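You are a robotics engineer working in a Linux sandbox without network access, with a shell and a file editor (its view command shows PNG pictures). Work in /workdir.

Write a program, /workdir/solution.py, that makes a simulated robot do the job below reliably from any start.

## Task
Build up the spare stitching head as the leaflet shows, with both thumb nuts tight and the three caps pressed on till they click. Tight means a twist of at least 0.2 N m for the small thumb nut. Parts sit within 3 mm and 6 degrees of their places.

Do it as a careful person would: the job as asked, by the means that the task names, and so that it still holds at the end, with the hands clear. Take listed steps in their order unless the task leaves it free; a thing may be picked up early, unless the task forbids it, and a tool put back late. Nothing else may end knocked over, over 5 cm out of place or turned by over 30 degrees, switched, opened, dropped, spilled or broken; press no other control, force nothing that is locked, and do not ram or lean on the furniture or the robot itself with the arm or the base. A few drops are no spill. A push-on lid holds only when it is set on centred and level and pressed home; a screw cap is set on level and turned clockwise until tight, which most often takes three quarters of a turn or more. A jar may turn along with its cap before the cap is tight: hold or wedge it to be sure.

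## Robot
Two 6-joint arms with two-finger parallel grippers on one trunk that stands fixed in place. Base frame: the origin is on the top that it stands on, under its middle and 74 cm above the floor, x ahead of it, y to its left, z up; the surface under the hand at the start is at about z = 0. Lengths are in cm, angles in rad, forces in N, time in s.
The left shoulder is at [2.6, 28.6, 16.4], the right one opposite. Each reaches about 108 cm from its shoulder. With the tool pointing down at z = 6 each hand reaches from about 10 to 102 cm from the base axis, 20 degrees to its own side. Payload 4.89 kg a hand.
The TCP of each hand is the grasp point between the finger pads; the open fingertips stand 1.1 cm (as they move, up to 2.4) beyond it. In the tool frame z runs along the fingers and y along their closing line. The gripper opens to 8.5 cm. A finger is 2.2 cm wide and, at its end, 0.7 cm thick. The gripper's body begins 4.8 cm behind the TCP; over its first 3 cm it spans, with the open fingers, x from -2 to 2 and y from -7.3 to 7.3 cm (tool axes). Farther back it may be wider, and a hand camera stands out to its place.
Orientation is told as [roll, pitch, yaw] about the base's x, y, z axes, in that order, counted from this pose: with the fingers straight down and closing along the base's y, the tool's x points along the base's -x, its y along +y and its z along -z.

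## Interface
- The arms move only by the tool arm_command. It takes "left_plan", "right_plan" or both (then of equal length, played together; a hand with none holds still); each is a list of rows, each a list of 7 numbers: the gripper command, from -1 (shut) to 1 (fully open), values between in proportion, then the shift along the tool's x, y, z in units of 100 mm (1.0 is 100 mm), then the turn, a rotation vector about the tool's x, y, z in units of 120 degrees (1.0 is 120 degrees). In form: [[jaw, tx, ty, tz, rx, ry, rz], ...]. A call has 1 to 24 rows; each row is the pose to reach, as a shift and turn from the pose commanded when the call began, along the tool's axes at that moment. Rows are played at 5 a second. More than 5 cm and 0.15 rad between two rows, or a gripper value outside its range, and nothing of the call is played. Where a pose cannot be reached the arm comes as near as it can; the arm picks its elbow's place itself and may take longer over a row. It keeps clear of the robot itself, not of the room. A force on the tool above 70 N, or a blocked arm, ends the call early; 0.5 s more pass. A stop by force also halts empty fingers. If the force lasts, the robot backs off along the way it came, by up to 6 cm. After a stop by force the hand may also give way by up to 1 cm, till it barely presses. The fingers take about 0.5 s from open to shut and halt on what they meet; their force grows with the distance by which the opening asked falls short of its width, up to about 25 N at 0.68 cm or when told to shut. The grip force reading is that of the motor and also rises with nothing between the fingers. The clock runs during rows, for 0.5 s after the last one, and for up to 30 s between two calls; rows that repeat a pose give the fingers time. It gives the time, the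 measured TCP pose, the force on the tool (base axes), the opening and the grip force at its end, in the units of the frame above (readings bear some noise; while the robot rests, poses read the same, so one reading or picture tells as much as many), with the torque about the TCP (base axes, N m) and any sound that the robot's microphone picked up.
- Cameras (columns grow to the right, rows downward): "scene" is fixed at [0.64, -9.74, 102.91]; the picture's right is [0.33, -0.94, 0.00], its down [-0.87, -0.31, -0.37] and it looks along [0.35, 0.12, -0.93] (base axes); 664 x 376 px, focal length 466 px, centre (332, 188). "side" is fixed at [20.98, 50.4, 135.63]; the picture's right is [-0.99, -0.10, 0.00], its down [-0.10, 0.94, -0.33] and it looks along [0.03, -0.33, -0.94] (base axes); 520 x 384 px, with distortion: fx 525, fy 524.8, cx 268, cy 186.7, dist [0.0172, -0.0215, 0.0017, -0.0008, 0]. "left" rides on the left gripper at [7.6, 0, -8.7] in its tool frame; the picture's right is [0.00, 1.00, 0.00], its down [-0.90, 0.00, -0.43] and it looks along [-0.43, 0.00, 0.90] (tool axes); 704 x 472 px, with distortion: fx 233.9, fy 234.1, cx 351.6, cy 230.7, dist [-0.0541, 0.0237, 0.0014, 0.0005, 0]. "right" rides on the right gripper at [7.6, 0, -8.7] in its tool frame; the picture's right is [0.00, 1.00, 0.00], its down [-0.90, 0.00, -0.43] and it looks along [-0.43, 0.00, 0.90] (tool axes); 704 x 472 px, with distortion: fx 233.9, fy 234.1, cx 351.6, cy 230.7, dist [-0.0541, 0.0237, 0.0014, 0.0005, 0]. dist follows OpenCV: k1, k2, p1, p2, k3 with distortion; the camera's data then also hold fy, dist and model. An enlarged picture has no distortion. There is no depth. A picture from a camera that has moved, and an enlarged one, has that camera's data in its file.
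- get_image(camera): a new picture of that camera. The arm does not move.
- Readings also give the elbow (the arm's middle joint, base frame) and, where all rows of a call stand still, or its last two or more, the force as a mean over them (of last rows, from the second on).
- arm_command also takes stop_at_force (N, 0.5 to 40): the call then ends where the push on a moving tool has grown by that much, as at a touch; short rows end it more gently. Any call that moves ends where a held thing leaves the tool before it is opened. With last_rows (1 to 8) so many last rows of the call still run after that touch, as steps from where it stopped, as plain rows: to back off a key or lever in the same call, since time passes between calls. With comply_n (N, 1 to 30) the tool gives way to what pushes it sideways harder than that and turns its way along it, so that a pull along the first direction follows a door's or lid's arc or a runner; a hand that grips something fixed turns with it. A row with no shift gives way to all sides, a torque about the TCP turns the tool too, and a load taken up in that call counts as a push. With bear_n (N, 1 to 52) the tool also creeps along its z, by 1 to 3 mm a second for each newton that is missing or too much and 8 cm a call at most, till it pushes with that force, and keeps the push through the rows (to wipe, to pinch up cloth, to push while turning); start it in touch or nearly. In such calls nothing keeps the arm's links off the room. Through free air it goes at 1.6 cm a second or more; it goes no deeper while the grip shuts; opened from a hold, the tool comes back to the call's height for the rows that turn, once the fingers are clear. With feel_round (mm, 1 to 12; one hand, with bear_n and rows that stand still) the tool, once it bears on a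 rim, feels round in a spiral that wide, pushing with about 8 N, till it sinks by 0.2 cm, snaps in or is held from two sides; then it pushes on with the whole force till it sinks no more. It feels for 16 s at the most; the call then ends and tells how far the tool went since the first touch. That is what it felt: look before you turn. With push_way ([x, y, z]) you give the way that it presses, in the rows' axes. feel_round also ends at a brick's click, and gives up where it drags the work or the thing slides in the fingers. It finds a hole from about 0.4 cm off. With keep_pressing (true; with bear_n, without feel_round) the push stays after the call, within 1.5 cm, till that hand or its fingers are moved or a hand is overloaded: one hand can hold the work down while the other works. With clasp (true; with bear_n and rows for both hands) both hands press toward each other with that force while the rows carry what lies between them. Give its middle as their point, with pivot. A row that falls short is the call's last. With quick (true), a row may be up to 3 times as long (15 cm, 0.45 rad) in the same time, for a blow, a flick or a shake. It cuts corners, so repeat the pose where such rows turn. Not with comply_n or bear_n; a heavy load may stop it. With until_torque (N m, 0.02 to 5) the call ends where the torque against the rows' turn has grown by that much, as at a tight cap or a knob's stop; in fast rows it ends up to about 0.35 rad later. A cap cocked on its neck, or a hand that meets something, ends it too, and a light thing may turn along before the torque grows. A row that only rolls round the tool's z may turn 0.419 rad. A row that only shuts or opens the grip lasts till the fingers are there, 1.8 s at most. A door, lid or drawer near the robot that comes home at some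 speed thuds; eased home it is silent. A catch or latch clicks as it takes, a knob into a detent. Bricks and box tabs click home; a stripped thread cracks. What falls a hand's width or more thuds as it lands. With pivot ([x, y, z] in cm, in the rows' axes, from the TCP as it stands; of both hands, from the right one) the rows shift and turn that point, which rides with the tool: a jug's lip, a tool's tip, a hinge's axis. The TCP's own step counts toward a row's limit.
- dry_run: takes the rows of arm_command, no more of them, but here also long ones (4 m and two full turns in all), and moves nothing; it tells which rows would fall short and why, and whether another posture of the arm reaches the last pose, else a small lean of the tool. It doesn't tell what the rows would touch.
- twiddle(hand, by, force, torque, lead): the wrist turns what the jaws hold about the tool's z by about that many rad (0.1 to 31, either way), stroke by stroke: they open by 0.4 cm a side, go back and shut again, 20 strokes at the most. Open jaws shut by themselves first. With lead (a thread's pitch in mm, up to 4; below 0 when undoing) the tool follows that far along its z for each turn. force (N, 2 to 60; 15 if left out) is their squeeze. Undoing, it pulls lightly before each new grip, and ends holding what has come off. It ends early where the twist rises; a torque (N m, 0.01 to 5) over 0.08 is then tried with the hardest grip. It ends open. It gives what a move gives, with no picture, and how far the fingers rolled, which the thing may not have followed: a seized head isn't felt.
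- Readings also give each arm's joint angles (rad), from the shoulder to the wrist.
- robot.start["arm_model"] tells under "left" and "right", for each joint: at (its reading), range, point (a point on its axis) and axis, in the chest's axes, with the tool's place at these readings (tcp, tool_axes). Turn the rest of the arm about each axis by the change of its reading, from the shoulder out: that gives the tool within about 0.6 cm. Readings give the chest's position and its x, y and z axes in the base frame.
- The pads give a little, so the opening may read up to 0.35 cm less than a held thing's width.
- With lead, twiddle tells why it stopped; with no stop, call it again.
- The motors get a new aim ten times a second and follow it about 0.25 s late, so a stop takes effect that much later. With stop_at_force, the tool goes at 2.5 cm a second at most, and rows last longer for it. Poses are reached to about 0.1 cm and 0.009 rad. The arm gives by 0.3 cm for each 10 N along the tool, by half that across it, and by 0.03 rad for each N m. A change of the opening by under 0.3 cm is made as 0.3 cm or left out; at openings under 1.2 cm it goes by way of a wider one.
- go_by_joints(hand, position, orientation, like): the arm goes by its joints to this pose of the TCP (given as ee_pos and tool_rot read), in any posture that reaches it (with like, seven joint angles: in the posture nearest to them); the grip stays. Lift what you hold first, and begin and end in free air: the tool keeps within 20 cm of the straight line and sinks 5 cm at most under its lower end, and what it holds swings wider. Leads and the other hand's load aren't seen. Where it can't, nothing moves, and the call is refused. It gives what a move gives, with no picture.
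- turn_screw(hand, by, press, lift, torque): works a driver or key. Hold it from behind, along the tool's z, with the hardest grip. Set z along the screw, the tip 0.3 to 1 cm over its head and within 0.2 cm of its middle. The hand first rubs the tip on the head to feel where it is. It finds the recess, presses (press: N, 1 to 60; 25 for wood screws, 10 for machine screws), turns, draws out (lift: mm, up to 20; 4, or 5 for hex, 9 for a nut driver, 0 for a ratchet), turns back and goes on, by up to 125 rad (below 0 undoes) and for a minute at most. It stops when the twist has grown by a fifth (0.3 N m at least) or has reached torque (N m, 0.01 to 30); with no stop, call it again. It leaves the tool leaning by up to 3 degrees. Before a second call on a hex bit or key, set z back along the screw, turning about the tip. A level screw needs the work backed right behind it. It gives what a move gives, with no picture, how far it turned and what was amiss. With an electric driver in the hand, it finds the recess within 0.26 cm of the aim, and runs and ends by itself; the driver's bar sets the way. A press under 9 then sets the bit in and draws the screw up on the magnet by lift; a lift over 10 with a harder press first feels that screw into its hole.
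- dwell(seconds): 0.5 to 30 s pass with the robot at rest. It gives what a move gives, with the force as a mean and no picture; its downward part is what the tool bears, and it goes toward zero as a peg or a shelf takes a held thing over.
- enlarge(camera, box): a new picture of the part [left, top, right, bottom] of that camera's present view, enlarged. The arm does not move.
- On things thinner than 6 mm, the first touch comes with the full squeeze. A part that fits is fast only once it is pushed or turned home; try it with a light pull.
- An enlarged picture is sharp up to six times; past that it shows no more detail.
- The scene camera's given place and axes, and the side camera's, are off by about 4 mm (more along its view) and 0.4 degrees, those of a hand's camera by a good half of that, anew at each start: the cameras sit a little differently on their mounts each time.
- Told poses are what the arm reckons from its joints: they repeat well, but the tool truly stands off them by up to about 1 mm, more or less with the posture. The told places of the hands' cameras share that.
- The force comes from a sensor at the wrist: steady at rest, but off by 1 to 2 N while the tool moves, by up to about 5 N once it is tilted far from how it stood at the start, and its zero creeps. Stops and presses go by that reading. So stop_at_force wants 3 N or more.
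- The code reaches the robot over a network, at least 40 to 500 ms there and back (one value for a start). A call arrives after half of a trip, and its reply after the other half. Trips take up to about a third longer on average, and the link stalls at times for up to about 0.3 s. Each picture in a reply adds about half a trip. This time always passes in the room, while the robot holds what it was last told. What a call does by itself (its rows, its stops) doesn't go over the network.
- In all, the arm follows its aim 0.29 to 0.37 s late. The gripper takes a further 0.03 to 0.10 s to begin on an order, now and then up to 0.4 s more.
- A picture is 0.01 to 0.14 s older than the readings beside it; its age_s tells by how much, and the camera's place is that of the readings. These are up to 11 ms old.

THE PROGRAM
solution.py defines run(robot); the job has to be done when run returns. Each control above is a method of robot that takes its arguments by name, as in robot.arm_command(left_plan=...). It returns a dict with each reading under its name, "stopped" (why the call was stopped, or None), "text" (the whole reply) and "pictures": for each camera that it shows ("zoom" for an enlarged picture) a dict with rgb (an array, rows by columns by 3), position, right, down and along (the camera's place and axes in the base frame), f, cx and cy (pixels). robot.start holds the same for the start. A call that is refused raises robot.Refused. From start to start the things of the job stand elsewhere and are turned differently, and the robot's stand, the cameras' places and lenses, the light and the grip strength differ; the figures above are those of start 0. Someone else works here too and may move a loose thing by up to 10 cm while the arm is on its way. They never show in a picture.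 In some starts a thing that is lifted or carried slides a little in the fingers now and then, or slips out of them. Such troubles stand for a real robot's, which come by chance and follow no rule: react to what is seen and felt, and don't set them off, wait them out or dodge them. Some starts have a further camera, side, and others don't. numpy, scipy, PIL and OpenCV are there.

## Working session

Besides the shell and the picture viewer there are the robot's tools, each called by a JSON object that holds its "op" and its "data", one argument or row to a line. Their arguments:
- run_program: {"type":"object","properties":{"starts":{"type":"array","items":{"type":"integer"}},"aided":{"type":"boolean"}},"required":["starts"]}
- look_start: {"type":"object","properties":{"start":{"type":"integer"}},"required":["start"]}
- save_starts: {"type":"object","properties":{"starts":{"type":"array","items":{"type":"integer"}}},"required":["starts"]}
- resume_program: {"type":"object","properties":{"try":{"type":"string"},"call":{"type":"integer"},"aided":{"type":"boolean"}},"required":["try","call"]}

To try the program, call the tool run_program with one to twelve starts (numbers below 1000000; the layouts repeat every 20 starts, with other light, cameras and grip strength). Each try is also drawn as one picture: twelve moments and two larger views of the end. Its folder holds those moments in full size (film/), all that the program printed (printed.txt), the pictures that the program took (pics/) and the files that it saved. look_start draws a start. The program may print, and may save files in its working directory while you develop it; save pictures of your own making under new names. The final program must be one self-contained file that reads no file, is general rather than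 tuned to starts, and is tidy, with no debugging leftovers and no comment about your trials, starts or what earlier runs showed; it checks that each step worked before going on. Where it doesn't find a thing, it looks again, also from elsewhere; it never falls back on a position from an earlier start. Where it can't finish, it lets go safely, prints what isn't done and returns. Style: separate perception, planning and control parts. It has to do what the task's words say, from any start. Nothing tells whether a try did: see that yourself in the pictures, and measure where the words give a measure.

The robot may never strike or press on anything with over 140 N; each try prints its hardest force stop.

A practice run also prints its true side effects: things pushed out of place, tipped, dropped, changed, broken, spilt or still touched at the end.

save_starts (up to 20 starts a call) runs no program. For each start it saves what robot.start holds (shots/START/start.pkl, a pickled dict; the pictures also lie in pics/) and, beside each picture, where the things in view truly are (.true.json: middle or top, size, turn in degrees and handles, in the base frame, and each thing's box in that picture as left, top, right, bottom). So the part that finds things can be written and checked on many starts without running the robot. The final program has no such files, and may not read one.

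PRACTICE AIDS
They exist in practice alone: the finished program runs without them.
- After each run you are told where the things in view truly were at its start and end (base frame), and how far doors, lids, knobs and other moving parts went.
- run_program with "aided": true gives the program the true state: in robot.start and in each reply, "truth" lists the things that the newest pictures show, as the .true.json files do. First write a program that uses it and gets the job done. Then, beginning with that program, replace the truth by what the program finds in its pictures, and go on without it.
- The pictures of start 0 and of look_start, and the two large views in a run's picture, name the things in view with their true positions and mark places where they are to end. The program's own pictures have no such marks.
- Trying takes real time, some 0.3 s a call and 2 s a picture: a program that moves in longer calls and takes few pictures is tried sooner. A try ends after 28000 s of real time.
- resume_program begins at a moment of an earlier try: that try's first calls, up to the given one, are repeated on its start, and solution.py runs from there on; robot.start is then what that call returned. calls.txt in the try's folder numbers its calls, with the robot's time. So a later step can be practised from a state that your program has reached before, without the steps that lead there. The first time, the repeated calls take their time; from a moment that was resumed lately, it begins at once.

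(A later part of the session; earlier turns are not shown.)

```bash
cd /workdir && cat src/i_job.py
```

```text
# ======================================================================================
# Control: the job
# ======================================================================================

SURVEY_PLACES = {"right": [(45, -24), (19, -17), (31, 6)], "left": [(19, 20), (45, 8), (47, 38), (31, 38)]}
SURVEY_SHIFTS = [(0, 0), (-4, -7), (2, 7), (-7, 2)]
ATTEMPTS = 16  # for each step; turning a part over takes up to three of them
JAMS = 2       # attempts at a step that may find its part stuck or end at the robot's force limit
NUT_PITCH = 1.0
NUT_TORQUES = (0.3, 0.3, 0.3, 0.3, 0.27, 0.27, 0.25, 0.25)  # a weak grip slips before it reaches the higher ones


class Assembler:
    """Carries out the leaflet's steps with one hand at a time, while the other is parked overhead."""

    def __init__(self, robot):
        self.scene, readings = Scene(), dict(robot.start)
        self.hands = [Hand(robot, side, readings, self.scene) for side in ("right", "left")]
        self.hand = None
        self.part = self.held = None
        self.surveys, self.jams, self.stale = 0, 0, True

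    # ---- the two arms ----

    def hands_in_turn(self):
        return sorted(self.hands, key=lambda hand: hand is not self.hand)

    def rest(self):
        """Bring both hands up and to their own sides, the lower one first."""
        for hand in sorted(self.hands, key=lambda hand: hand.aim[2, 3]):
            if hand.aim[2, 3] < 20:
                hand.travel(hand.arm.stance(0.4, 47, 20))
            hand.gap = MAX_OPENING
            via = [hand.arm.stance(0.45, 47, 42)] if hand.aim[2, 3] > 55 else []
            hand.go(*via, hand.arm.stance(0.1, 47, 42))
        self.hand = None

    def use(self, hand):
        if hand is not self.hand:
            self.rest()
            for other in self.hands:
                if other is not hand:
                    other.go(other.arm.stance(0.45, 47, 42), other.arm.stance(1.05, 37, 64))
            self.hand = hand

    def hand_for(self, part, step):
        """The hand that has the part and its seat best within reach; the one at work if that will do."""
        places = part.centre[:2], self.scene.seat_of(step)[:2, 3]

        def strain(hand):
            spans = [math.dist(place, hand.arm.base[:2]) for place in places]
            return sum(max(0, 29 - span, span - 84) for span in spans) + (hand is not self.hand)

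        hands = [hand for hand in self.hands if hand.calibrated and hand not in part.beyond]
        if not hands:
            raise Trouble(f"neither hand can get at the {part.kind.name}")
        return min(hands, key=strain)

    # ---- looking ----

    def survey(self):
        """Look over the whole table from high up, each time from somewhat different places."""
        shift, views = SURVEY_SHIFTS[self.surveys % len(SURVEY_SHIFTS)], {}
        self.surveys += 1
        for hand in self.hands_in_turn():
            self.use(hand)
            views[hand] = hand.look_down(np.array(SURVEY_PLACES[hand.side], float) + shift)
        self.scene.update_setting([top for hand in views for top in hand.top_views(views[hand])])
        for hand in self.hands_in_turn():
            if not hand.calibrated:
                self.use(hand)
                self.calibrate(hand)
        self.scene.update_parts([top for hand in views for top in hand.top_views(views[hand])])
        self.stale = False

    def calibrate(self, hand):
        """Find how the camera sits on the hand, by looking at the body with the wrist turned four ways."""
        scene, views = self.scene, []
        for roll, along in ((-2.2, 0), (-0.7, 5), (0.8, -5), (2.3, 0)):
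            point = apply(scene.body, [along, 0, DECK])
            heading = hand.arm.wrist(tool_pose(point, 0))[1]
            try:
                hand.travel(tool_pose([*point[:2], 15], heading + roll))
            except OutOfReach:
                continue
            views.append(hand.look_at(point, 2.0))
        if len(views) >= 3:
            agreement, body, mount = calibrate(views, scene.body, placed(scene.fitted, scene.body))
            if agreement < 0.6:
                raise Trouble("the body is not where it was seen")
            scene.body, hand.mount, hand.calibrated = body, mount, True

    def close_views(self, kind, point):
        return self.hand.look_twice(point, 3.2 if kind.radius > 3 else 5.0)

    def relocate(self, part):
        """Measure a loose part's pose from close by."""
        hand, scene = self.hand, self.scene
        hand.gap = 6.0
        views = self.close_views(part.kind, part.centre)
        found = locate(part.kind, part.frame, views, hand.wood, scene.assembly(), scene.floor())
        if found.score < 0.38:
            scene.mistaken.append(part)
            raise Trouble(f"the {part.kind.name} is not where it was seen")
        part.frame = found.frame

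    def check_grip(self, width):
        if self.hand.opening < min(width - 0.5, 0.75 * width):
            raise Trouble(f"the {self.part.kind.name} has left the fingers")

    def check_body(self, point, in_hand=()):
        """Measure the body's pose anew, from over this point of it."""
        scene, view = self.scene, self.hand.look_at(point, 2.0)
        body, borne = measure_body(scene.body, view, [*placed(scene.fitted, scene.body), *in_hand])
        if borne < 0.55:
            raise Trouble("the body is not where it was seen")
        scene.body = body

    def check_hold(self, width):
        """Make sure that the part is still in the fingers, and see how it sits there."""
        hand, kind = self.hand, self.part.kind
        self.check_grip(width)
        view = hand.look_at(apply(hand.pose @ self.held, kind.centre), 2.2 if kind.radius > 3 else 4.5)
        held, borne = measure_hold(kind, self.held, view)
        if borne < 0.45:
            raise Trouble(f"the {kind.name} does not sit in the fingers as it should")
        self.held = held
        self.part.frame = hand.pose @ held

    # ---- handling ----

    def pick(self, part, grip):
        hand, name = self.hand, part.kind.name
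        hand.gap = grip.gap
        hand.travel(grip.tool)
        self.scene.tried.append(grip.tool)
        hand.sink(grip.tool, 1.2)
        miss = (inverse(grip.tool) @ hand.pose)[:3, 3]
        if np.linalg.norm(miss) > 0.4:
            raise Trouble(f"the fingers met something on the way to the {name}")
        hand.set_gap(0.0)
        if hand.overloaded or not -0.4 < hand.opening - grip.width < 0.25 or not hand.tug():
            hand.set_gap(grip.gap)
            raise Trouble(f"the fingers did not get the {name} up")
        self.part, self.held = part, pose(-miss * [1, 0, 1]) @ inverse(grip.tool) @ part.frame
        hand.rise()
        self.check_grip(grip.width)
        self.scene.tried.clear()

    def let_go(self, gap):
        self.part.frame = self.hand.pose @ self.held
        self.hand.set_gap(gap)
        self.part = self.held = None

    def put_down(self, width, axis):
        """Lay the held part on a free spot, with its axis in the given direction."""
        hand, part = self.hand, self.part
        grip = hand.planner().laying(part, self.held, width, axis)
        if grip is None:
            raise Trouble(f"there is no room to put the {part.kind.name} down")
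        hand.travel(grip.tool)
        hand.sink(shifted(grip.tool, -0.3 * UP), 1.2)
        self.let_go(grip.gap)
        hand.rise()
        part.frame[2, 3] += BOARD_TOP + part.kind.rest_height(part.frame[:3, :3]) - part.centre[2]
        part.beyond.clear()

    def insert(self, step, width):
        """Bring the held part over its seat, take aim there and lower it, feeling for the way if it stops short."""
        hand, scene, part, planner = self.hand, self.scene, self.part, self.hand.planner()
        for _ in range(4):
            for looks in range(4):
                grip = planner.seating(step, part, self.held, width)
                if grip is None:
                    raise Trouble(f"the {part.kind.name} cannot go on as it is held")
                far, turned = apart(above(grip.tool), hand.aim)
                if looks and far < 0.4 and turned < 0.03:
                    break
                hand.travel(grip.tool)
                self.check_hold(width)
                self.check_body(scene.seat_of(step)[:3, 3], [part.solid])
            home = scene.seat_of(step)[2, 3] + step.loose
            hand.go(above(grip.tool))
            hand.sink(shifted(grip.tool, -0.45 * UP), step.missed + 1.1)
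            for _ in range(3):
                before = self.foot_height()
                if before > home + 0.17:
                    hand.feel_round()
                if self.foot_height() > before - 0.2:
                    break
            part.frame, proud = hand.pose @ self.held, self.foot_height() - home
            if -0.6 < proud < min(0.45, (step.missed - step.loose) / 2) and hand.opening > 0.75 * width:
                return grip.gap
            hand.rise()
        raise Trouble(f"the {part.kind.name} does not go on")

    def foot_height(self):
        return (self.hand.pose @ self.held)[2, 3]

    def press_cap(self, step):
        """Press on the cap with the shut fingertips, harder each time, until it clicks."""
        hand = self.hand
        top = self.scene.seat_of(step)[:3, 3] + (step.kind.height + step.loose + finger_reach(0.0)) * UP
        touch = tool_pose(top, yaw_and_lean(hand.aim)[0])
        hand.go(shifted(hand.aim, 2.0 * UP), shifted(touch, 1.0 * UP), step=1.5)
        hand.set_gap(0.0)
        for force in (25, 38, 50):
            hand.sink(shifted(touch, -0.6 * UP), 2.0)
            hand.press(force)
            if hand.snapped:
                return
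        raise Trouble(f"the {step.kind.name} did not click")

    def tighten_nut(self, step):
        """Spin the nut down its stud until the twist shows that it is tight."""
        hand, seat = self.hand, self.scene.seat_of(step)[:3, 3]
        grasp = seat + (step.kind.tip + finger_reach(step.kind.width)) * UP
        start = tool_pose(grasp + step.loose * UP, yaw_and_lean(hand.aim)[0])
        far, turned = apart(start, hand.pose)
        if far > 0.22 or turned > 0.02:
            hand.set_gap(step.kind.width + 0.8)
            hand.go(start, step=0.3)
        for torque in NUT_TORQUES:
            said = hand.twiddle(by=16, force=15, torque=torque, lead=NUT_PITCH)["stopped"] or ""
            reached = re.search(r"about ([\d.]+) N m", said)
            if "torque asked" in said or reached and float(reached[1]) >= torque - 0.04:
                return
            if hand.pose[2, 3] < grasp[2] - 0.2:
                hand.go(pose([*hand.aim[:2, 3], grasp[2] + 0.1], hand.aim[:3, :3]))
        raise Trouble("the thumb nut did not get tight")

    def inspect(self, step, part):
        """Look whether the part sits in its seat, and if so count it as fitted."""
        hand, scene, kind = self.hand, self.scene, step.kind
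        seat = scene.seat_of(step)
        if not kind.keyed and seat[:3, 0] @ part.frame[:3, 0] < 0:
            seat = seat @ pose(axes=turn_z(np.pi))
        hand.gap = 6.0
        views, others = self.close_views(kind, apply(seat, kind.centre)), scene.assembly()
        frame = scan(kind.shape, seat, views, lattice(0.3, 0.3, 0.2, 0.05), others)[0]
        frame = fit(kind.shape, frame, views, [0.2, 0.2, 0.2, 0.03, 0.03, 0.05], (0.1, 0.07, 0.05, 0.03), others)
        off = inverse(seat) @ by_its_pin(kind, frame, views)
        rise = np.abs(apply(off, kind.skin) - kind.skin)[:, 2].max()
        seated = math.hypot(*off[:2, 3]) < 0.3 and rise < 0.28 and tilt_of(off) < 0.1 and off[0, 0] > 0
        if likeness(kind, frame, views, hand.wood, others) > 0.36 and seated:
            top = apply(off, [0, 0, kind.height])
            scene.loose.remove(part)
            scene.fitted[step] = inverse(scene.body) @ seat @ pose([*top[:2], 0], turn_z(yaw_of(off)))
            print(f"the {kind.name} is in its place")
        else:
            print(f"the {kind.name} does not sit right yet")

    # ---- the steps ----

    def attempt(self, step):
        """Take one part a stage further: onto its seat, or else to a better place and the better way up."""
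        scene = self.scene
        if self.stale:
            self.survey()
        parts = [part for part in scene.loose if part.kind is step.kind]
        if not parts:
            raise Trouble(f"no {step.kind.name} was found")
        part = min(parts, key=lambda part: (len(part.beyond), math.dist(part.centre, scene.seat_of(step)[:3, 3])))
        hand = self.hand_for(part, step)
        self.use(hand)
        try:
            self.relocate(part)
            if scene.wedged(step, part):
                self.jams += 1
                raise Trouble(f"the {part.kind.name} is stuck off centre and must not be forced")
            planner = hand.planner()
            grip = planner.plan_fitting(step, part)
            grip, axis = (grip, None) if grip else planner.plan_moving(part)
        except OutOfReach:
            part.beyond.add(hand)
            return
        self.pick(part, grip)
        if axis is not None:
            self.part.frame = hand.pose @ self.held
            self.put_down(grip.width, axis)
            return
        hand.snapped = False
        gap = self.insert(step, grip.width)
        if step.finish == "screw":
            self.tighten_nut(step)
        self.let_go(max(gap, hand.gap))
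        if step.finish == "press" and not hand.snapped:
            self.press_cap(step)
        hand.rise()
        self.inspect(step, part)

    def recover(self):
        """Get the working hand empty and clear."""
        hand = self.hand
        if hand is None:
            return
        try:
            if self.part and hand.gap == 0 and hand.opening > 0.5:
                hand.rise()
                self.part.frame = hand.pose @ self.held
                axis = self.part.frame[:3, 2]
                resting = UP * np.sign(axis[2]) if abs(axis[2]) > 0.7 else unit(axis * [1, 1, 0])
                self.put_down(round(hand.opening, 1), resting)
        except Trouble as trouble:
            print(trouble)
            hand.sink(pose([*hand.aim[:2, 3], 2.5], hand.aim[:3, :3]), 0.5)
        self.part = self.held = None
        hand.set_gap(min(hand.opening + 0.8, MAX_OPENING))
        hand.rise()

    def review(self, step):
        """Look at a fitted part again; it counts as loose unless it is still in its seat."""
        scene = self.scene
        part = Part(step.kind, scene.body @ scene.fitted[step])
        self.use(self.hand_for(part, step))
        self.hand.travel(self.hand.planner().viewpoint(part.centre, self.hand.aim))
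        self.check_body(part.centre)
        del scene.fitted[step]
        scene.loose.append(part)
        self.inspect(step, part)

    def carry_out(self, step):
        """Work at the step until its part is fitted or proves to be jammed; tells whether it is fitted."""
        self.jams = 0
        for _ in range(ATTEMPTS):
            if step in self.scene.fitted or self.jams >= JAMS:
                break
            for hand in self.hands:
                hand.overloaded = False
            if not try_to(self.attempt, step):
                self.stale = True
                try_to(self.recover)
            self.jams += any(hand.overloaded for hand in self.hands)
        return step in self.scene.fitted

    def build(self):
        """Take the steps in their order, then make sure of the wire rollers, which nothing holds on their pins."""
        for step in [*LEAFLET_STEPS, *(step for step in LEAFLET_STEPS if step.kind is WIRE_ROLLER)]:
            if step in self.scene.fitted:
                try_to(self.review, step)
            if not self.carry_out(step):
                return


def try_to(action, *arguments):
    """Run the action and report any trouble; tells whether there was none."""
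    try:
        action(*arguments)
    except Trouble as trouble:
        print(trouble)
        return False
    return True


def run(robot):
    assembler = Assembler(robot)
    assembler.build()
    try_to(assembler.rest)
    missing = [step.kind.name for step in LEAFLET_STEPS if step not in assembler.scene.fitted]
    print(f"not done: {', '.join(missing)}" if missing else "the stitching head is built up")
```

```bash
cd /workdir && sed -n 1,140p src/g_plan.py; cat src/h_control.py; cat exp/lib.py
```

```text
# ======================================================================================
# Planning: what is where, and how to take hold of it
# ======================================================================================

TRAVEL_HEIGHT = 13.5
STEEP = 0.97                                  # the tool's greatest lean
ROOM_BEHIND, ROOM_TO_THE_RIGHT = 19.5, 23.0   # how far beyond the board's edges the arms may swing


def above(tool):
    return pose([*tool[:2, 3], max(TRAVEL_HEIGHT, tool[2, 3])], tool[:3, :3])


class Scene:
    """What is known of the things on the table."""

    def __init__(self):
        self.board = self.body = self.bare = None
        self.leaflet, self.loose, self.fitted = [], [], {}
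        self.mistaken, self.tried = [], []  # parts that were not there on a closer look; grips that failed

    def assembly(self):
        return [(BODY, self.body), *placed(self.fitted, self.body)]

    def floor(self):
        return [(TABLE, np.eye(4)), (BOARD, self.board), (BLOCK, self.body)]

    def things(self, without):
        return [*self.leaflet, *self.assembly(), *(part.solid for part in self.loose if part is not without)]

    def wanted(self, kind):
        return kind.count - sum(step.kind is kind for step in self.fitted)

    def update_setting(self, tops):
        """Find the board, the body and the leaflet in a survey."""
        board = find_board(tops)
        self.board = self.board if board is None else board
        if self.board is None:
            raise Trouble("the board was not found")
        self.leaflet = find_leaflet(tops, self.board) or self.leaflet
        self.body = find_body(tops, self.board, self.fitted, self.body)

    def update_parts(self, tops):
        """Find the loose parts and the bare stretches of the board in a survey."""
        self.bare = cv2.distanceTransform(np.uint8(~opened(~find_wood(tops), 0.3)), cv2.DIST_L2, 3) * PITCH
        found = [part for top in tops for part in find_parts(top, self, [kind for kind in KINDS if self.wanted(kind)])]
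        for part in found:
            part.score *= 0.85 if abs(part.frame[2, 2]) < 0.5 else 1.0
            part.score *= 0.8 ** sum(other.kind is part.kind and math.dist(other.centre, part.centre) < 2.0
                                     for other in self.mistaken)
        self.loose = []
        for part in sorted(found, key=lambda part: -part.score):
            known = sum(other.kind is part.kind for other in self.loose)
            taken = any(clearance([a.solid], np.array([[*b.centre[:2], a.centre[2]]])) < 0.3
                        for other in self.loose for a, b in ((part, other), (other, part)))
            if part.score > 0.36 and known < self.wanted(part.kind) and not taken:
                self.loose.append(part)

    def seat_of(self, step):
        """The step's seat in the base frame, following the fitted parts that it goes on."""
        frames = {other.kind: frame for other, frame in self.fitted.items()}
        position, yaw = step.seat[:3, 3].copy(), yaw_of(step.seat)
        if step.kind is DRIVER:
            position[1], yaw = frames[BENDER][1, 3], wrapped(yaw_of(frames[BENDER]), np.pi)
        elif step.kind is LINK:
            a, b = apply(frames[DRIVER], [*DRIVER_PIN, 0])[:2], apply(frames[CRANK], [*CRANK_PIN, 0])[:2]
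            position[:2], yaw = (a + b) / 2, math.atan2(*(b - a)[::-1])
        elif step.kind is CRANK_CAP:
            position[:2] = apply(frames[CRANK], [*CRANK_PIN, 0])[:2]
        elif step.kind is SWIVEL:
            position[:2] = frames[PLATE][:2, 3]
        return self.body @ pose(position, turn_z(yaw))

    def wedged(self, step, part):
        """Whether a wire roller is well down on its pin but so far off centre that it must be stuck fast there."""
        ends = apply(inverse(self.seat_of(step)) @ part.frame, [[0, 0, 0], [0, 0, part.kind.height]])
        aside = np.linalg.norm(ends[:, :2], axis=1)
        return part.kind is WIRE_ROLLER and aside.max() > 0.3 and aside.mean() < 0.95 and abs(ends[0, 2]) < 0.9

    def admits(self, arm, tool):
        """Whether arm and gripper keep off the table, the leaflet, the walls and the shoulders in this pose."""
        balls = arm.balls(tool)
        if balls is None:
            return False
        if self.board is None:
            return True
        local, radii = apply(inverse(self.board), balls[:, :3]), balls[:, 3]
        return ((local[:, 0] + radii < BOARD_SIZE[0] / 2 + ROOM_BEHIND).all()
                and (radii - local[:, 1] < BOARD_SIZE[1] / 2 + ROOM_TO_THE_RIGHT).all()
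                and (local[:, 2] - radii > 10.0).all()
                and clearance(self.leaflet, balls[:, :3], 8.0) > 7.5
                and (self.body is None or clearance(self.assembly(), apply(tool, [CAMERA_PLACE]), 5.0) > 4.0)
                and clearance([*self.leaflet, (SHOULDERS, np.eye(4))], apply(tool, gripper_points(4.0))) > 0.3)

    def free_spots(self, part):
        """Places on the bare board with room to put the part down, the best first."""
        points, room = GRID[::14, ::14].reshape(-1, 3), np.minimum(self.bare[::14, ::14].ravel(), 8.0)
        for other in self.loose:
            if other is not part:
                room = np.minimum(room, np.linalg.norm(points - other.centre, axis=1) - other.kind.radius)
        handiness = 0.05 * points[:, 0] - 0.08 * np.abs(points[:, 1])
        merit = room + handiness - 0.06 * np.linalg.norm(points - part.centre, axis=1)
        spots = []
        for index in np.argsort(-merit):
            if room[index] > part.kind.width / 2 + 1.5 and all(math.dist(points[index], spot) > 7 for spot in spots):
                spots.append(points[index])
        return spots[:6]


@dataclass
class Grip:
    """A pose of the tool with the fingers round a part."""
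    tool: np.ndarray
    width: float
    gap: float
    cost: float


def turnings(axis, grips):
    """The directions to which each grip can turn a part's axis: triples of a cost, the grip and the direction."""
    for grip in grips:
        level = unit(np.cross(grip.tool[:3, 1], UP))
        if abs(axis[2]) < 0.7:
            targets = [UP, unit(axis * [1, 1, 0])]
        else:
            targets = [UP] if axis[2] > 0 else [level, -level, -UP]
        for target in targets:
            pointing = turn_between(axis, target) @ grip.tool[:3, 2]
            if pointing[2] < -0.5:
                yield grip.cost - 10 * target[2] + 2 * pointing[2], grip, target


class Planner:
    """Chooses grips for one arm; confirm asks the robot whether it can reach a pose."""

    def __init__(self, scene, arm, confirm):
        self.scene, self.arm, self.confirm = scene, arm, confirm
        self.answers = {}


# ======================================================================================
# Control: one arm
# ======================================================================================

GIVE = 0.035  # cm that the arm yields along the tool for each newton


class Hand:
    """One arm with its gripper and camera, moved by absolute poses of the TCP."""

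    def __init__(self, robot, side, readings, scene):
        self.robot, self.side, self.readings, self.scene = robot, side, readings, scene
        self.arm = Arm(robot.start, side)
        self.mount, self.calibrated, self.wood = np.eye(4), False, None
        self.lens = robot.start["pictures"][side]
        self.camera = inverse(self.pose) @ self.view(self.lens).told
        self.aim, self.gap = self.pose, MAX_OPENING
        self.snapped = self.overloaded = False

    def read(self, name):
        return np.array(self.readings[f"{self.side}_{name}"], float)

    @property
    def pose(self):
        return pose(self.read("ee_pos"), Rotation.from_euler("xyz", self.read("tool_rot")).as_matrix() @ TOOL_DOWN)

    @property
    def opening(self):
        return float(self.read("opening"))

    def note(self, reply):
        """Keep the newest readings and sounds, and correct the estimate of the commanded pose by the measured one."""
        self.readings.update({key: value for key, value in reply.items() if key.startswith(("left_", "right_"))})
        for sound in re.findall("snap|click|pop", " ".join(re.findall("heard:.*", reply["text"]))):
            self.snapped = sound != "pop"
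        self.overloaded |= "passed its limit" in (reply["stopped"] or "")
        far, turned = apart(self.aim, self.pose)
        share = 1.0 if reply["stopped"] or far > 0.3 or turned > 0.02 else 0.3
        lag = inverse(self.aim) @ self.pose
        self.aim = self.aim @ pose(share * lag[:3, 3], turn(share * turn_of(lag[:3, :3])))
        return reply

    def rows(self, poses):
        jaw = float(np.clip(2 * self.gap / MAX_OPENING - 1, -1, 1))
        rows, swing = [], np.zeros(3)
        for step in inverse(self.aim) @ np.array(poses):
            short = turn_of(step[:3, :3])
            swing = min(short, short - 2 * np.pi * unit(short), key=lambda way: math.dist(way, swing))
            rows.append([jaw, *map(float, step[:3, 3] / 10), *map(float, swing / (2 * np.pi / 3))])
        return rows

    def play(self, poses, **options):
        """Go through the poses, in as many calls as it takes; gives the last reply."""
        while True:
            count = 1
            while count < min(len(poses), 24) and apart(self.aim, poses[count])[1] < 2.6:
                count += 1
            try:
                reply = self.robot.arm_command(**{f"{self.side}_plan": self.rows(poses[:count])}, **options)
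            except self.robot.Refused as refusal:
                raise Trouble(f"a move was refused: {refusal}") from refusal
            goal, poses = poses[count - 1], poses[count:]
            self.aim = goal
            self.note(reply)
            if reply["stopped"] or not poses or apart(self.pose, goal)[0] > 1.5:
                return reply
            poses = line(self.aim, poses[0], 4.0) + poses[1:]

    def go(self, *waypoints, step=3.5):
        """Move through free air and come to rest."""
        for route in (waypoints, waypoints[-1:]):
            poses = self.arm.route(self.aim, route, step)
            reply = self.play(poses + poses[-1:])
            far, turned = apart(self.pose, waypoints[-1])
            if far < 0.25 and turned < 0.01 or reply["stopped"] or far > 2.5:
                break
        if reply["stopped"] or far > 0.6 or turned > 0.03:
            raise Trouble(f"the {self.side} hand did not get there: {reply['stopped'] or 'out of reach'}")

    def way_to(self, goal):
        """Waypoints over everything on the table to above the goal, if both the scene and the robot allow them."""
        for detour in ([], [self.arm.stance(0.5, 48, 20)]):
            waypoints = [above(self.aim), *detour, above(goal)]
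            poses = self.arm.route(self.aim, [*waypoints, goal], 4.0)
            picks = [poses[i] for i in np.unique(np.linspace(0, len(poses) - 1, 22).round().astype(int))]
            if all(self.scene.admits(self.arm, tool) for tool in picks[2:]):
                try:
                    if "fall short" not in self.robot.dry_run(**{f"{self.side}_plan": self.rows(picks)})["text"]:
                        return waypoints
                except self.robot.Refused:
                    pass
        return None

    def planner(self):
        return Planner(self.scene, self.arm, lambda tool: self.way_to(tool) is not None)

    def travel(self, goal):
        waypoints = self.way_to(goal)
        if waypoints is None:
            raise OutOfReach(f"the {self.side} hand has no clear way there")
        self.go(*waypoints, step=3.0)

    def tug(self):
        """Lift a little, ready to stop at a resistance; tells whether the hand came up freely."""
        return not self.play(line(self.aim, shifted(self.aim, 0.8 * UP), 0.3), stop_at_force=25)["stopped"]

    def rise(self):
        self.go(shifted(self.aim, 0.8 * UP), above(shifted(self.aim, 0.8 * UP)), step=2.0)

    def sink(self, goal, slow_from):
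        """Go straight down to the goal, slowly over the last stretch; tells whether something stopped the hand."""
        poses = line(self.aim, goal, 0.14)
        if self.aim[2, 3] > goal[2, 3] + slow_from:
            turning_point = shifted(goal, slow_from * UP)
            poses = line(self.aim, turning_point, 0.5) + line(turning_point, goal, 0.14)
        return bool(self.play(poses + poses[-1:], stop_at_force=5)["stopped"])

    def feel_round(self):
        self.play([self.aim] * 3, bear_n=10, feel_round=3.5)
        self.aim = self.pose

    def press(self, force):
        """Bear down with this force for a moment, then ease off."""
        reply = self.play([self.aim] * 14, bear_n=force)
        bottom = self.aim = self.pose
        if not reply["stopped"]:
            self.aim = shifted(bottom, -GIVE * force * UP)
        self.play(line(self.aim, shifted(bottom, 0.3 * UP), 0.5) + [shifted(bottom, 0.3 * UP)])

    def twiddle(self, **options):
        try:
            reply = self.note(self.robot.twiddle(hand=self.side, **options))
        except self.robot.Refused as refusal:
            raise Trouble(f"turning was refused: {refusal}") from refusal
        self.aim, self.gap = self.pose, self.opening
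        return reply

    def set_gap(self, gap):
        self.gap = gap
        self.play([self.aim] * 4)

    def view(self, picture):
        return View(picture, self.mount, self.pose, self.opening)

    def look_at(self, point, zoom):
        """An enlarged picture with the point as near to its middle as can be."""
        x, y, z = apply(inverse(self.pose @ self.camera @ self.mount), point)
        ray = np.array([x, y]) / max(z, 1.0)
        ray *= 1 + self.lens["dist"][0] * min(ray @ ray, 1.0)
        pixel = ray * self.lens["f"] + [self.lens["cx"], self.lens["cy"]]
        size = np.array(self.lens["rgb"].shape[1::-1])
        corner = np.clip(pixel - size / zoom / 2, 0, size - size / zoom)
        box = [int(value) for value in (*corner, *(corner + size / zoom))]
        return self.view(self.robot.enlarge(camera=self.side, box=box)["pictures"]["zoom"])

    def look_twice(self, point, zoom):
        """Close views of the point from two directions."""
        views, planner = [], self.planner()
        for _ in range(2):
            self.travel(planner.viewpoint(point, self.aim, views[0].eye if views else None))
            views.append(self.look_at(point, zoom))
        return views

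    def look_down(self, places):
        """Views from high above those of the places that can be reached, with the camera looking straight down."""
        self.gap, views = MAX_OPENING, []
        for x, y in places:
            try:
                self.travel(tool_pose([x + 3.2, y, 42], 0.0, (0.0, 0.44)))
            except OutOfReach:
                continue
            views.append(self.look_at([x, y, BOARD_TOP], 2.8))
        return views

    def top_views(self, views):
        """The views redrawn on the board's plane, by what is now known of this camera's place and colour cast."""
        for view in views:
            view.camera = view.told @ self.mount
        tops = [TopView(view) for view in views]
        if tops and self.wood is None:
            self.wood = np.median([top.wood for top in tops], axis=0)
        for top in tops:
            top.wood = self.wood
        return tops
import pickle,glob,sys,time
import os
SRC=sorted(glob.glob(os.environ.get('SRC','/workdir/src')+'/[a-z]_*.py'))
exec(compile("".join(open(f).read() for f in SRC),'lib','exec'))
NAMES={'black bender bar':'bender bar','blue driver bar':'driver bar','yellow crank arm':'crank arm','bronze drive link':'drive link','steel feed roller':'feed roller','white wire roller':'wire roller','green face plate':'face plate','wire swivel':'wire swivel','red crank cap':'crank cap','black roller cap':'roller cap','small thumb nut':'thumb nut'}
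KN={k.name:k for k in KINDS}
def load(n):
    return pickle.load(open(f'/workdir/data/{n}.pkl','rb'))
def draw(view,shape,frame,others=(),crop=None,col=(255,0,255)):
    im=view.rgb.copy()
    _,px,_,w=view.outline(shape,frame,others,0.06)
    for p in px: cv2.circle(im,(int(round(p[0])),int(round(p[1]))),0,col,-1)
    if crop:
        c=view.project(frame[:3,3]+[0,0,.6]);r=int(crop*view.scale(frame[:3,3]))
        im=cv2.getRectSubPix(im,(2*r,2*r),(float(c[0]),float(c[1])))
    return im
def sheet(ims,name,cols=4,w=352):
    ims=[cv2.resize(i,(w,int(w*ims[0].shape[0]/ims[0].shape[1])),interpolation=cv2.INTER_AREA) for i in ims]
    while len(ims)%cols: ims.append(ims[0]*0)
    cv2.imwrite(name,np.vstack([np.hstack(ims[i:i+cols]) for i in range(0,len(ims),cols)])[:,:,::-1])
import json
from PIL import Image
np.set_printoptions(precision=2,suppress=True,linewidth=170)
def unslim(o):
    if isinstance(o,tuple) and o and o[0]=='View':
        v=View.__new__(View);v.__dict__.update(o[1]);v.gripper=gripper_shape(o[1]['gap']);v.smoothed={};return v
    if isinstance(o,tuple) and o and o[0]=='Top':
        t=TopView(unslim(o[1]));t.wood=o[2];return t
    if isinstance(o,tuple) and o and o[0]=='Kind': return KN[o[1]]
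    if isinstance(o,tuple) and o and o[0]=='Shape': return KN[o[1]].shape if o[1] in KN else BODY
    if isinstance(o,list): return [unslim(x) for x in o]
    return o
def rundir(n): return sorted(glob.glob(f'/workdir/runs/{int(n):03d}_*'))[0]+'/'
def pk(n,name): return unslim(pickle.load(open(glob.glob(rundir(n)+f'*{name}*.pkl')[0],'rb')))
def rd(name): return sorted(glob.glob(f'/workdir/runs/*{name}'))[-1]+'/'
def pk(run,name): return unslim(pickle.load(open(sorted(glob.glob(rd(run)+f'*{name}*.pkl'))[0],'rb')))
def scene_of(tops,nfit=0):
    s=Scene();s.fitted={st:st.seat for st in LEAFLET_STEPS[:nfit]};s.update_setting(tops);return s
def crop(view,point,r,size=200):
    c=view.project(np.array(point,float));k=int(r*view.scale(np.array(point,float)))
    return cv2.resize(cv2.getRectSubPix(view.rgb,(2*k,2*k),(float(c[0]),float(c[1]))),(size,size),interpolation=cv2.INTER_CUBIC)
def label(im,t):
    im=im.copy();cv2.putText(im,t,(2,12),0,.42,(0,0,0),3);cv2.putText(im,t,(2,12),0,.42,(255,255,0),1);return im

def floor_of(f):
    import re,os
    x,y=map(float,re.search(r'setting \[(.*?)\]',open(os.path.dirname(f)+'/log.txt').read())[1].split())
    return [(TABLE,np.eye(4)),(BOARD,pose([x,y,0])),(BLOCK,unslim(pickle.load(open(sorted(glob.glob(os.path.dirname(f)+'/*locate.pkl'))[0],'rb')))[4][0][1])]

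_s15=pickle.load(open('/workdir/shots/15/start.pkl','rb'))
def _cam():
    t=pose(_s15['left_ee_pos'],Rotation.from_euler('xyz',_s15['left_tool_rot']).as_matrix()@TOOL_DOWN)
    return inverse(t)@View(_s15['pictures']['left'],np.eye(4),t,8.5).told
CAM=_cam()
def rv(run,n,gap=6.0,mount=np.eye(4)):
    f=rd(run)+f'pics/{n:03d}_zoom';d=json.load(open(f+'.json'));d['rgb']=np.array(Image.open(f+'.png').convert('RGB'))
    v=View(d,mount,np.eye(4),gap);v.tool=v.told@inverse(CAM);return v
def picnums(run): return sorted(int(os.path.basename(f).split('_')[0]) for f in glob.glob(rd(run)+'pics/*_zoom.json'))
```

```bash
cd /workdir && cat src/e_find.py; ls; ls -d 047* | head -20
```

```text
# ======================================================================================
# Perception: finding the things on the table
# ======================================================================================

PITCH = 0.15
GRID = np.stack(np.meshgrid(np.arange(-6, 70, PITCH), np.arange(-58, 74, PITCH), [BOARD_TOP]), -1)[:, :, 0]


def tints(rgb):
    red, green, blue = np.moveaxis(np.log(rgb + 4.0), -1, 0)
    return np.stack([red - green, blue - green, (red + green + blue) / 3], -1)


def has_colour(relative_tints, colour):
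    low, high = COLOURS[colour]
    return ((relative_tints >= low) & (relative_tints <= high)).all(-1)


def disc(diameter):
    size = 2 * round(diameter / PITCH / 2) + 1
    return cv2.getStructuringElement(cv2.MORPH_ELLIPSE, (size, size))


def largest_patch(mask):
    """The x and y of the grid points in the mask's largest connected patch."""
    count, labels, stats, _ = cv2.connectedComponentsWithStats(mask.astype(np.uint8))
    return GRID[labels == 1 + stats[1:, cv2.CC_STAT_AREA].argmax()][:, :2] if count > 1 else np.zeros((0, 2))


def rectangle_round(points, height):
    """The pose of the least rectangle round the points, with x along its longer side, and its size."""
    middle, size, degrees = cv2.minAreaRect(points.astype(np.float32))
    yaw = math.radians(degrees) + (np.pi / 2 if size[1] > size[0] else 0.0)
    return pose([*middle, height], turn_z(yaw)), sorted(size, reverse=True)


def best_of(trials):
    return max(trials, key=lambda trial: trial[1])[0]


def shadow_of(shape, frame, eye, grow=0.3):
    """The grid points that the shape hides from the eye."""
    coarse, back = GRID[2::5, 2::5], inverse(frame)
    hidden = shape.hides(apply(back, coarse.reshape(-1, 3)), apply(back, eye), grow)
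    return cv2.resize(hidden.reshape(coarse.shape[:2]).astype(np.uint8), GRID.shape[1::-1]) > 0


class TopView:
    """A picture from high above, redrawn on the plane of the board."""

    def __init__(self, view):
        self.view = view
        pixels = view.project(GRID)
        self.seen = view.contains(pixels, 5)
        self.seen &= ~shadow_of(view.gripper, view.tool, view.eye) & ~shadow_of(ROBOT, np.eye(4), view.eye, 0)
        rgb = view.sample(pixels, 0.9)
        self.tints, self.edges = tints(rgb), edge_field(rgb, 0.8) * self.seen
        lit = self.tints[self.seen & (rgb[..., 1] > 60)]
        self.wood = np.median(lit[lit[:, 0] > np.percentile(lit[:, 0], 92) - 0.08], axis=0)

    def coloured(self, colour):
        return self.seen & has_colour(self.tints - self.wood, colour)

    def candidates(self, kind, allowed):
        """Likely places of a kind of part: points on the board's plane, each with an orientation."""
        patch = disc(min(kind.width, 2.4))
        share = cv2.filter2D(np.float32(self.coloured(kind.colour)), -1, patch / patch.sum())
        weight = allowed * np.minimum(2 * share, 1)
        cells, margin = np.argwhere(weight > 0.4), round(kind.radius / PITCH) + 3
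        if not len(cells):
            return
        window = tuple(slice(max(low - margin, 0), high + margin) for low, high in zip(cells.min(0), cells.max(0)))
        for lying in kind.lying():
            count = round(11 * kind.radius) if not kind.round else 16 if lying == kind.side else 1
            turns = [turn_z((1 + kind.round) * np.pi * i / count) @ turn_y(lying) for i in range(count)]
            merits = np.array([match_from_above(kind.shape, axes, self.edges[window]) for axes in turns])
            merit = merits.max(0) * weight[window]
            peaks = map(tuple, np.argwhere((merit > 0.12) & (merit == cv2.dilate(merit, disc(2.0)))))
            for peak in sorted(peaks, key=lambda peak: -merit[peak])[:kind.count + (3 if kind.round else 1)]:
                yield GRID[window][peak], turns[merits[:, peak[0], peak[1]].argmax()]


def match_from_above(shape, axes, edges):
    """How well the shape, so turned and seen from straight above, lies on a top view's edges at each point."""
    eye = axes[2] * 1e4 + 1.0
    points, tangents, weights = shape.edges(eye, PITCH)
    tangents = (tangents @ axes.T)[:, :2]
    weights = weights * ~shape.hides(points, eye) * np.linalg.norm(tangents, axis=1)
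    cells = (points @ axes.T)[:, :2] / PITCH
    cells -= (cells.max(0) + cells.min(0)) / 2
    reach = math.ceil(np.abs(cells).max())
    pattern = np.zeros((2 * reach + 1,) * 2, np.complex64)
    columns, rows = (cells.round().astype(int) + reach).T
    np.add.at(pattern, (rows, columns), edge_pattern(unit(tangents[:, ::-1] * [-1, 1]), weights))
    return (cv2.filter2D(edges.real.copy(), -1, pattern.real.copy())
            - cv2.filter2D(edges.imag.copy(), -1, pattern.imag.copy()))


def opened(mask, diameter):
    """The mask without what is narrower than the diameter."""
    return cv2.morphologyEx(mask.astype(np.uint8), cv2.MORPH_OPEN, disc(diameter)) > 0


def find_wood(tops):
    return np.any([opened(top.coloured("wood"), 1.2) for top in tops], 0)


def find_board(tops):
    """The board's pose; None if the views do not show all of it."""
    points = largest_patch(find_wood(tops))
    if len(points):
        frame, size = rectangle_round(points, 0.0)
        if np.allclose(size, BOARD_SIZE[::-1], atol=4.0):
            return pose(frame[:3, 3], turn_z(wrapped(yaw_of(frame) - np.pi / 2, np.pi)))
    return None


def on_board(board, points, margin=0.0):
    return (np.abs(apply(inverse(board), points)[..., :2]) < np.array(BOARD_SIZE) / 2 - margin).all(-1)


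def find_body(tops, board, fitted, last):
    """The pose of the head's body: where it last was, or else as the one large thing on the board."""
    covered = on_board(board, GRID) & np.any([top.seen for top in tops], 0) & ~find_wood(tops)
    points = largest_patch(opened(binary_fill_holes(opened(covered, 2.0)), 8.0))
    guesses = [] if last is None else [last]
    if len(points):
        rough = rectangle_round(points, BOARD_TOP)[0]
        guesses += [rough @ pose(axes=turn_z(half + step * 0.015)) for half in (0, np.pi) for step in range(-6, 7)]
    if guesses:
        views = [max((top.view for top in tops), key=lambda view: view.outline(BODY, guesses[-1], (), 0.5)[3].sum())]
        shifts = lattice(2.0, 2.0, 0, 0.14)
        frame = best_of([scan(BODY, guess, views, shifts, placed(fitted, guess), 0.1) for guess in guesses])
        others = placed(fitted, frame)
        frame = fit(BODY, frame, views, [1, 1, 0.001, 0.001, 0.001, 0.1], (0.25, 0.15, 0.1), others, 0.25)
        if support(BODY, frame, views, others)[0] > 0.5:
            return frame
    raise Trouble("the head's body was not found")


def find_leaflet(tops, board):
    """The leaflet as a slab that leans back from its foot line behind the board: a list of one solid, or of none."""
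    behind = apply(inverse(board), GRID)[..., 0] - BOARD_SIZE[0] / 2
    paper = np.any([top.coloured("paper") for top in tops], 0) & (behind > 0.6) & (behind < 12)
    points = largest_patch(opened(paper, 0.6))
    across, first, depth = np.unique(points[:, 1], return_index=True, return_counts=True)
    deep = np.maximum.reduceat(points[:, 0], first) - points[first, 0] > 4.5 if len(points) else depth
    if deep.sum() * PITCH < 12:
        return []
    foot = np.column_stack([points[first, 0], across])[deep]
    dx, dy, x, y = cv2.fitLine(foot.astype(np.float32), cv2.DIST_L1, 0, 0.01, 0.01).ravel()
    frame = pose([x, y, 0.0], turn_z(-math.atan(dx / dy)) @ turn_y(LEAFLET_LEAN))
    return [(Shape().box(0, 5.0, foot[0, 1] - y, foot[-1, 1] - y, 0, LEAFLET_HEIGHT), frame)]


def colour_share(kind, frame, views, wood):
    """The share of the part's upper side that has its colour in the views."""
    points = apply(frame, (kind.skin[kind.skin[:, 2] <= kind.height] - kind.centre) * 0.8 + kind.centre)
    points = points[points[:, 2] >= points[:, 2].max() - 0.35 * np.ptp(points[:, 2])]
    shares = []
    for view in views:
        pixels = view.project(points)
        pixels = pixels[view.contains(pixels) & ~view.hidden(points)]
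        if len(pixels):
            shares.append(has_colour(tints(view.sample(pixels, 0.9)) - wood, kind.colour).mean())
    return max(shares, default=0.0)


def likeness(kind, frame, views, wood, others=()):
    """How much what the views show there is this kind of part, from 0 to 1."""
    borne, least, length = support(kind.shape, frame, views, others)
    coloured = min(1.0, 0.4 + 1.5 * colour_share(kind, frame, views, wood))
    return (borne + least) / 2 * min(1.0, length / (3 * kind.radius)) * coloured


def find_parts(top, scene, kinds):
    """All that look like loose parts of these kinds in one top view, where they were last seen or anywhere else."""
    view, fixed = top.view, [*scene.assembly(), *scene.leaflet]
    for part in scene.loose:
        if part.kind in kinds and view.contains(view.project(part.centre), 10):
            yield refined(part.kind, part.centre, part.frame[:3, :3], top)
    allowed = np.ones(GRID.shape[:2], bool)
    for shape, frame in scene.leaflet:
        allowed &= ~shadow_of(shape, frame, view.eye)
    deck = shadow_of(BODY, scene.body, view.eye, 0)
    for region in (allowed & ~deck, deck):
        for kind in kinds:
            for point, axes in top.candidates(kind, region):
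                ground = BOARD_TOP * on_board(scene.board, point, -0.35 * kind.width) + DECK * (region is deck)
                centre = point + (view.eye - point) * (ground + kind.height * 0.8 - point[2]) / (view.eye[2] - point[2])
                centre[2] = ground + kind.rest_height(axes)
                part = refined(kind, centre, axes, top)
                part.score *= 0.75 if region is deck else 1.0
                if clearance(fixed, part.centre[None]) > 0.3:
                    yield part


def refined(kind, centre, axes, top):
    """A candidate fitted to the top view: as it is, end for end, or else leaning, as on the board's edge."""
    best = Part(kind, kind.posed(centre, axes))
    level = [turn_z(half) @ axes for half in (0, np.pi)]
    ways = np.arange(8) * np.pi / 4 if kind.round else (0, np.pi)
    leaning = [turn(0.42 * turn_z(way) @ axes[:, 0]) @ axes for way in ways]
    for turns, sunk in ((level, 0.0), (leaning, 0.3)):
        guesses = [kind.posed(centre - sunk * UP, turned) for turned in turns]
        frame = best_of([scan(kind.shape, guess, [top.view], lattice(0.7, 0.7, 0, 0.1)) for guess in guesses])
        frame = fit(kind.shape, frame, [top.view], [0.3, 0.3, 0.1, 0.08, 0.08, 0.1], (0.2, 0.12, 0.1))
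        score = likeness(kind, frame, [top.view], top.wood)
        if score > best.score + 0.03:
            best = Part(kind, frame, score)
        if not 0.3 < best.score < 0.75 or kind.radius < 1.2 or abs(axes[2, 2]) < 0.5:
            break
    return best


def orientations(kind, guess):
    """How a part may lie: the plain ways, and the leaning ones."""
    ways = np.arange(16) * np.pi / 8
    if kind.round:
        plain = [turn_y(lying) for lying in kind.lying() if lying != kind.side]
        tilts = (0.5, kind.side) if kind.flips else (0.5, kind.side, np.pi - 0.5)
        return [guess[:3, :3], *plain], [turn_z(way) @ turn_y(tilt) for tilt in tilts for way in ways]
    plain = [turn_z(yaw_of(guess) + half + slight / kind.radius)
             for half in (0, np.pi)[:1 + kind.keyed] for slight in (-0.25, 0, 0.25)]
    leans = [turn_z(way) @ turn_y(tilt) @ turn_z(-way) for tilt in (0.14, 0.26, 0.42) for way in ways[::2]]
    return [guess[:3, :3], *plain], [axes @ lean for axes in plain for lean in leans]


def locate(kind, guess, views, wood, others, floor):
    """The part near the guessed pose, however it lies on the floor's solids, from close views out of two directions."""
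    centre, best = apply(guess, kind.centre), Part(kind, guess)
    shifts = lattice(max(1.5, 0.3 * kind.length), 1.5, 1.35, 0.15) @ turn_z(yaw_of(guess)).T
    radii = (0.45, 0.3, 0.2, 0.15, 0.1, 0.07, 0.05, 0.03)[0 if kind.radius > 3 else 2:]
    for turns in orientations(kind, guess):
        trials = [scan(kind.shape, kind.posed(centre, axes), views, shifts, others, 0.07) for axes in turns]
        for frame, _ in sorted(trials, key=lambda trial: -trial[1])[:6]:
            frame = scan(kind.shape, frame, views, lattice(0.6, 0.6, 0.6, 0.1), others, 0.07)[0]
            frame = fit(kind.shape, frame, views, [0.5, 0.5, 0.5, 0.3, 0.3, 0.3], radii, others)
            sunk = -clearance(floor, apply(frame, kind.skin))
            score = likeness(kind, frame, views, wood, others) * (1 - np.clip(2 * (sunk - 0.15), 0, 0.8))
            if score > best.score:
                best = Part(kind, frame, score)
        if best.score > 0.7:
            break
    best.frame = levelled(kind, by_its_pin(kind, best.frame, views), views, others)
    return best


def by_its_pin(kind, frame, views):
    """The pose as it is, or end for end if the views show the part's pin at the other end."""
    if not kind.keyed:
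        return frame
    ways = frame, frame @ pose(axes=turn_z(np.pi))
    return best_of([(way, scan(kind.pin, way, views, lattice(0.3, 0.3, 0.3, 0.06))[1]) for way in ways])


def levelled(kind, frame, views, others):
    """The pose set exactly level if it nearly is, and with its upper face up if the two faces are alike."""
    centre, axes = apply(frame, kind.centre), frame[:3, :3]
    if kind.flips and axes[2, 2] < 0:
        axes = axes @ turn([np.pi, 0, 0])
    level = turn_between(axes[:, 2], UP * np.sign(axes[2, 2])) @ axes
    if np.abs((kind.skin - kind.centre) @ (level - axes)[2]).max() > max(0.11, 0.035 * kind.radius):
        return kind.posed(centre, axes)
    return fit(kind.shape, kind.posed(centre, level), views, [0.3, 0.3, 0.3, 1e-4, 1e-4, 0.1], (0.07, 0.04), others)


def measure_hold(kind, held, view):
    """The part's pose in the tool frame, which may have slid or swung from the expected one; and its support."""
    view, centre = view.in_tool_frame(), apply(held, kind.centre)
    sight = unit(centre - view.eye)
    shifts = lattice(1.2, 0.1, 0, 0.05) @ np.array([np.cross([0, 1, 0], sight), [0, 1, 0], sight])
    swings = sorted(np.arange(-8, 9) * 0.06, key=abs)
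    trials = [scan(kind.shape, kind.posed(centre, turn_y(swing) @ held[:3, :3]), [view], shifts) for swing in swings]
    likeliest = best_of([(frame, merit - 0.15 * abs(swing)) for (frame, merit), swing in zip(trials, swings)])

    def settled(frame, swing=1e-4):
        slid = 0.03 + math.dist(apply(frame, kind.centre), centre)
        frame = fit(kind.shape, frame, [view], [slid, 0.05, slid, 1e-4, swing, 1e-4], (0.1, 0.07, 0.05, 0.03), (), 0.08)
        return frame, sum(support(kind.shape, frame, [view])[:2])

    trials, (swung, merit) = [settled(held), settled(trials[0][0])], settled(likeliest, 0.1)
    if apart(swung, held)[1] > max(0.08, 0.22 / kind.radius):
        trials.append((swung, merit - 0.2))
    frame = best_of(trials)
    return frame, support(kind.shape, frame, [view])[0]


def measure_body(body, view, others):
    """The body's pose in a close view, and its support."""
    body = pose([*body[:2, 3], BOARD_TOP], turn_z(yaw_of(body)))
    body = scan(BODY, body, [view], lattice(0.6, 0.6, 0, 0.06), others)[0]
    body = fit(BODY, body, [view], [0.1, 0.1, 0.05, 1e-4, 1e-4, 0.02], (0.15, 0.1, 0.06, 0.04), others, 0.2)
    return body, support(BODY, body, [view], others)[0]
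__pycache__
build.sh
data
exp
mk.sh
montage.py
pics
rot.py
runs
shots
solution.py
src
start0
vls: cannot access '047*': No such file or directory
```

```bash
cd /workdir && R=$(ls -d runs/*039_start527) && ls $R | head && cat $R/printed.txt | tail -40 && grep -n "enlarge" $R/calls.txt | sed -n '1,24p' | cut -c1-160 && echo ... && awk 'NR>=915 && NR<=975' $R/calls.txt | cut -c1-200
```

```text
calls.txt
film
film.png
pics
printed.txt
solution.py
the bender bar is in its place
the crank arm is in its place
the left hand did not get there: stopped in row 5 (left hand): the held thing left the tool; the commanded pose is now the measured one
the driver bar is in its place
the drive link is in its place
the fingers did not get the wire roller up
the wire roller is in its place
the wire roller is in its place
the wire roller is in its place
the feed roller is in its place
the feed roller is in its place
the roller cap is in its place
the roller cap is in its place
the crank cap is in its place
the face plate is in its place
the left hand did not get there: stopped in row 6 (left hand): the held thing left the tool; the commanded pose is now the measured one
the thumb nut is in its place
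the thumb nut is in its place
the wire swivel is in its place
the wire roller does not sit right yet
the fingers did not get the wire roller up
the fingers did not get the wire roller up
the fingers did not get the wire roller up
the fingers did not get the wire roller up
the fingers met something on the way to the wire roller
the fingers did not get the wire roller up
the fingers did not get the wire roller up
the fingers did not get the wire roller up
not done: wire roller
6:6 13.4 s enlarge
9:9 17.5 s enlarge
12:12 21.6 s enlarge
18:18 38.2 s enlarge
21:21 42.6 s enlarge
24:24 47.1 s enlarge
27:27 50.6 s enlarge
31:31 60.5 s enlarge
34:34 65.1 s enlarge
37:37 69.8 s enlarge
40:40 74.3 s enlarge
48:48 96.6 s enlarge
51:51 101.1 s enlarge
54:54 105.8 s enlarge
57:57 110.5 s enlarge
61:61 143.2 s enlarge
65:65 148.4 s enlarge
78:78 172.4 s enlarge
79:79 173.0 s enlarge
88:88 197.9 s enlarge
92:92 203.0 s enlarge
96:96 207.7 s enlarge
100:100 212.9 s enlarge
114:114 247.9 s enlarge
...
915 1930.6 s enlarge
916 1934.2 s dry_run
917 1935.2 s dry_run
918 1935.6 s dry_run
919 1938.9 s arm_command
920 1944.0 s arm_command
921 1945.5 s arm_command
922 1948.7 s arm_command
923 1950.8 s arm_command
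924 1952.8 s arm_command
925 1953.2 s dry_run
926 1957.8 s arm_command
927 1958.1 s enlarge
928 1958.7 s dry_run
929 1962.2 s arm_command
930 1962.5 s enlarge
931 1963.0 s dry_run
932 1966.7 s arm_command
933 1967.0 s enlarge
934 1967.5 s dry_run
935 1970.2 s arm_command
936 1970.6 s enlarge
937 1973.4 s arm_command
938 1977.8 s arm_command
939 1982.3 s arm_command
940 1982.7 s dry_run
941 1984.9 s arm_command
942 1985.2 s enlarge
943 1985.8 s dry_run
944 1989.0 s arm_command
945 1989.3 s enlarge
946 1989.8 s dry_run
947 1993.2 s arm_command
948 1993.5 s enlarge
949 1998.5 s dry_run
950 1998.9 s dry_run
951 2002.7 s arm_command
952 2003.0 s enlarge
953 2003.6 s dry_run
954 2003.9 s dry_run
955 2007.8 s arm_command
956 2008.3 s enlarge
957 2012.2 s dry_run
958 2013.2 s dry_run
959 2013.5 s dry_run
960 2017.0 s arm_command
961 2022.1 s arm_command
962 2024.2 s arm_command
963 2026.7 s arm_command
964 2028.7 s arm_command
965 2030.8 s arm_command
966 2031.1 s dry_run
967 2037.1 s arm_command
968 2038.7 s arm_command
969 2039.1 s enlarge
970 2039.6 s dry_run
971 2042.9 s arm_command
972 2043.2 s enlarge
973 2043.8 s dry_run
974 2047.1 s arm_command
975 2047.5 s enlarge
```

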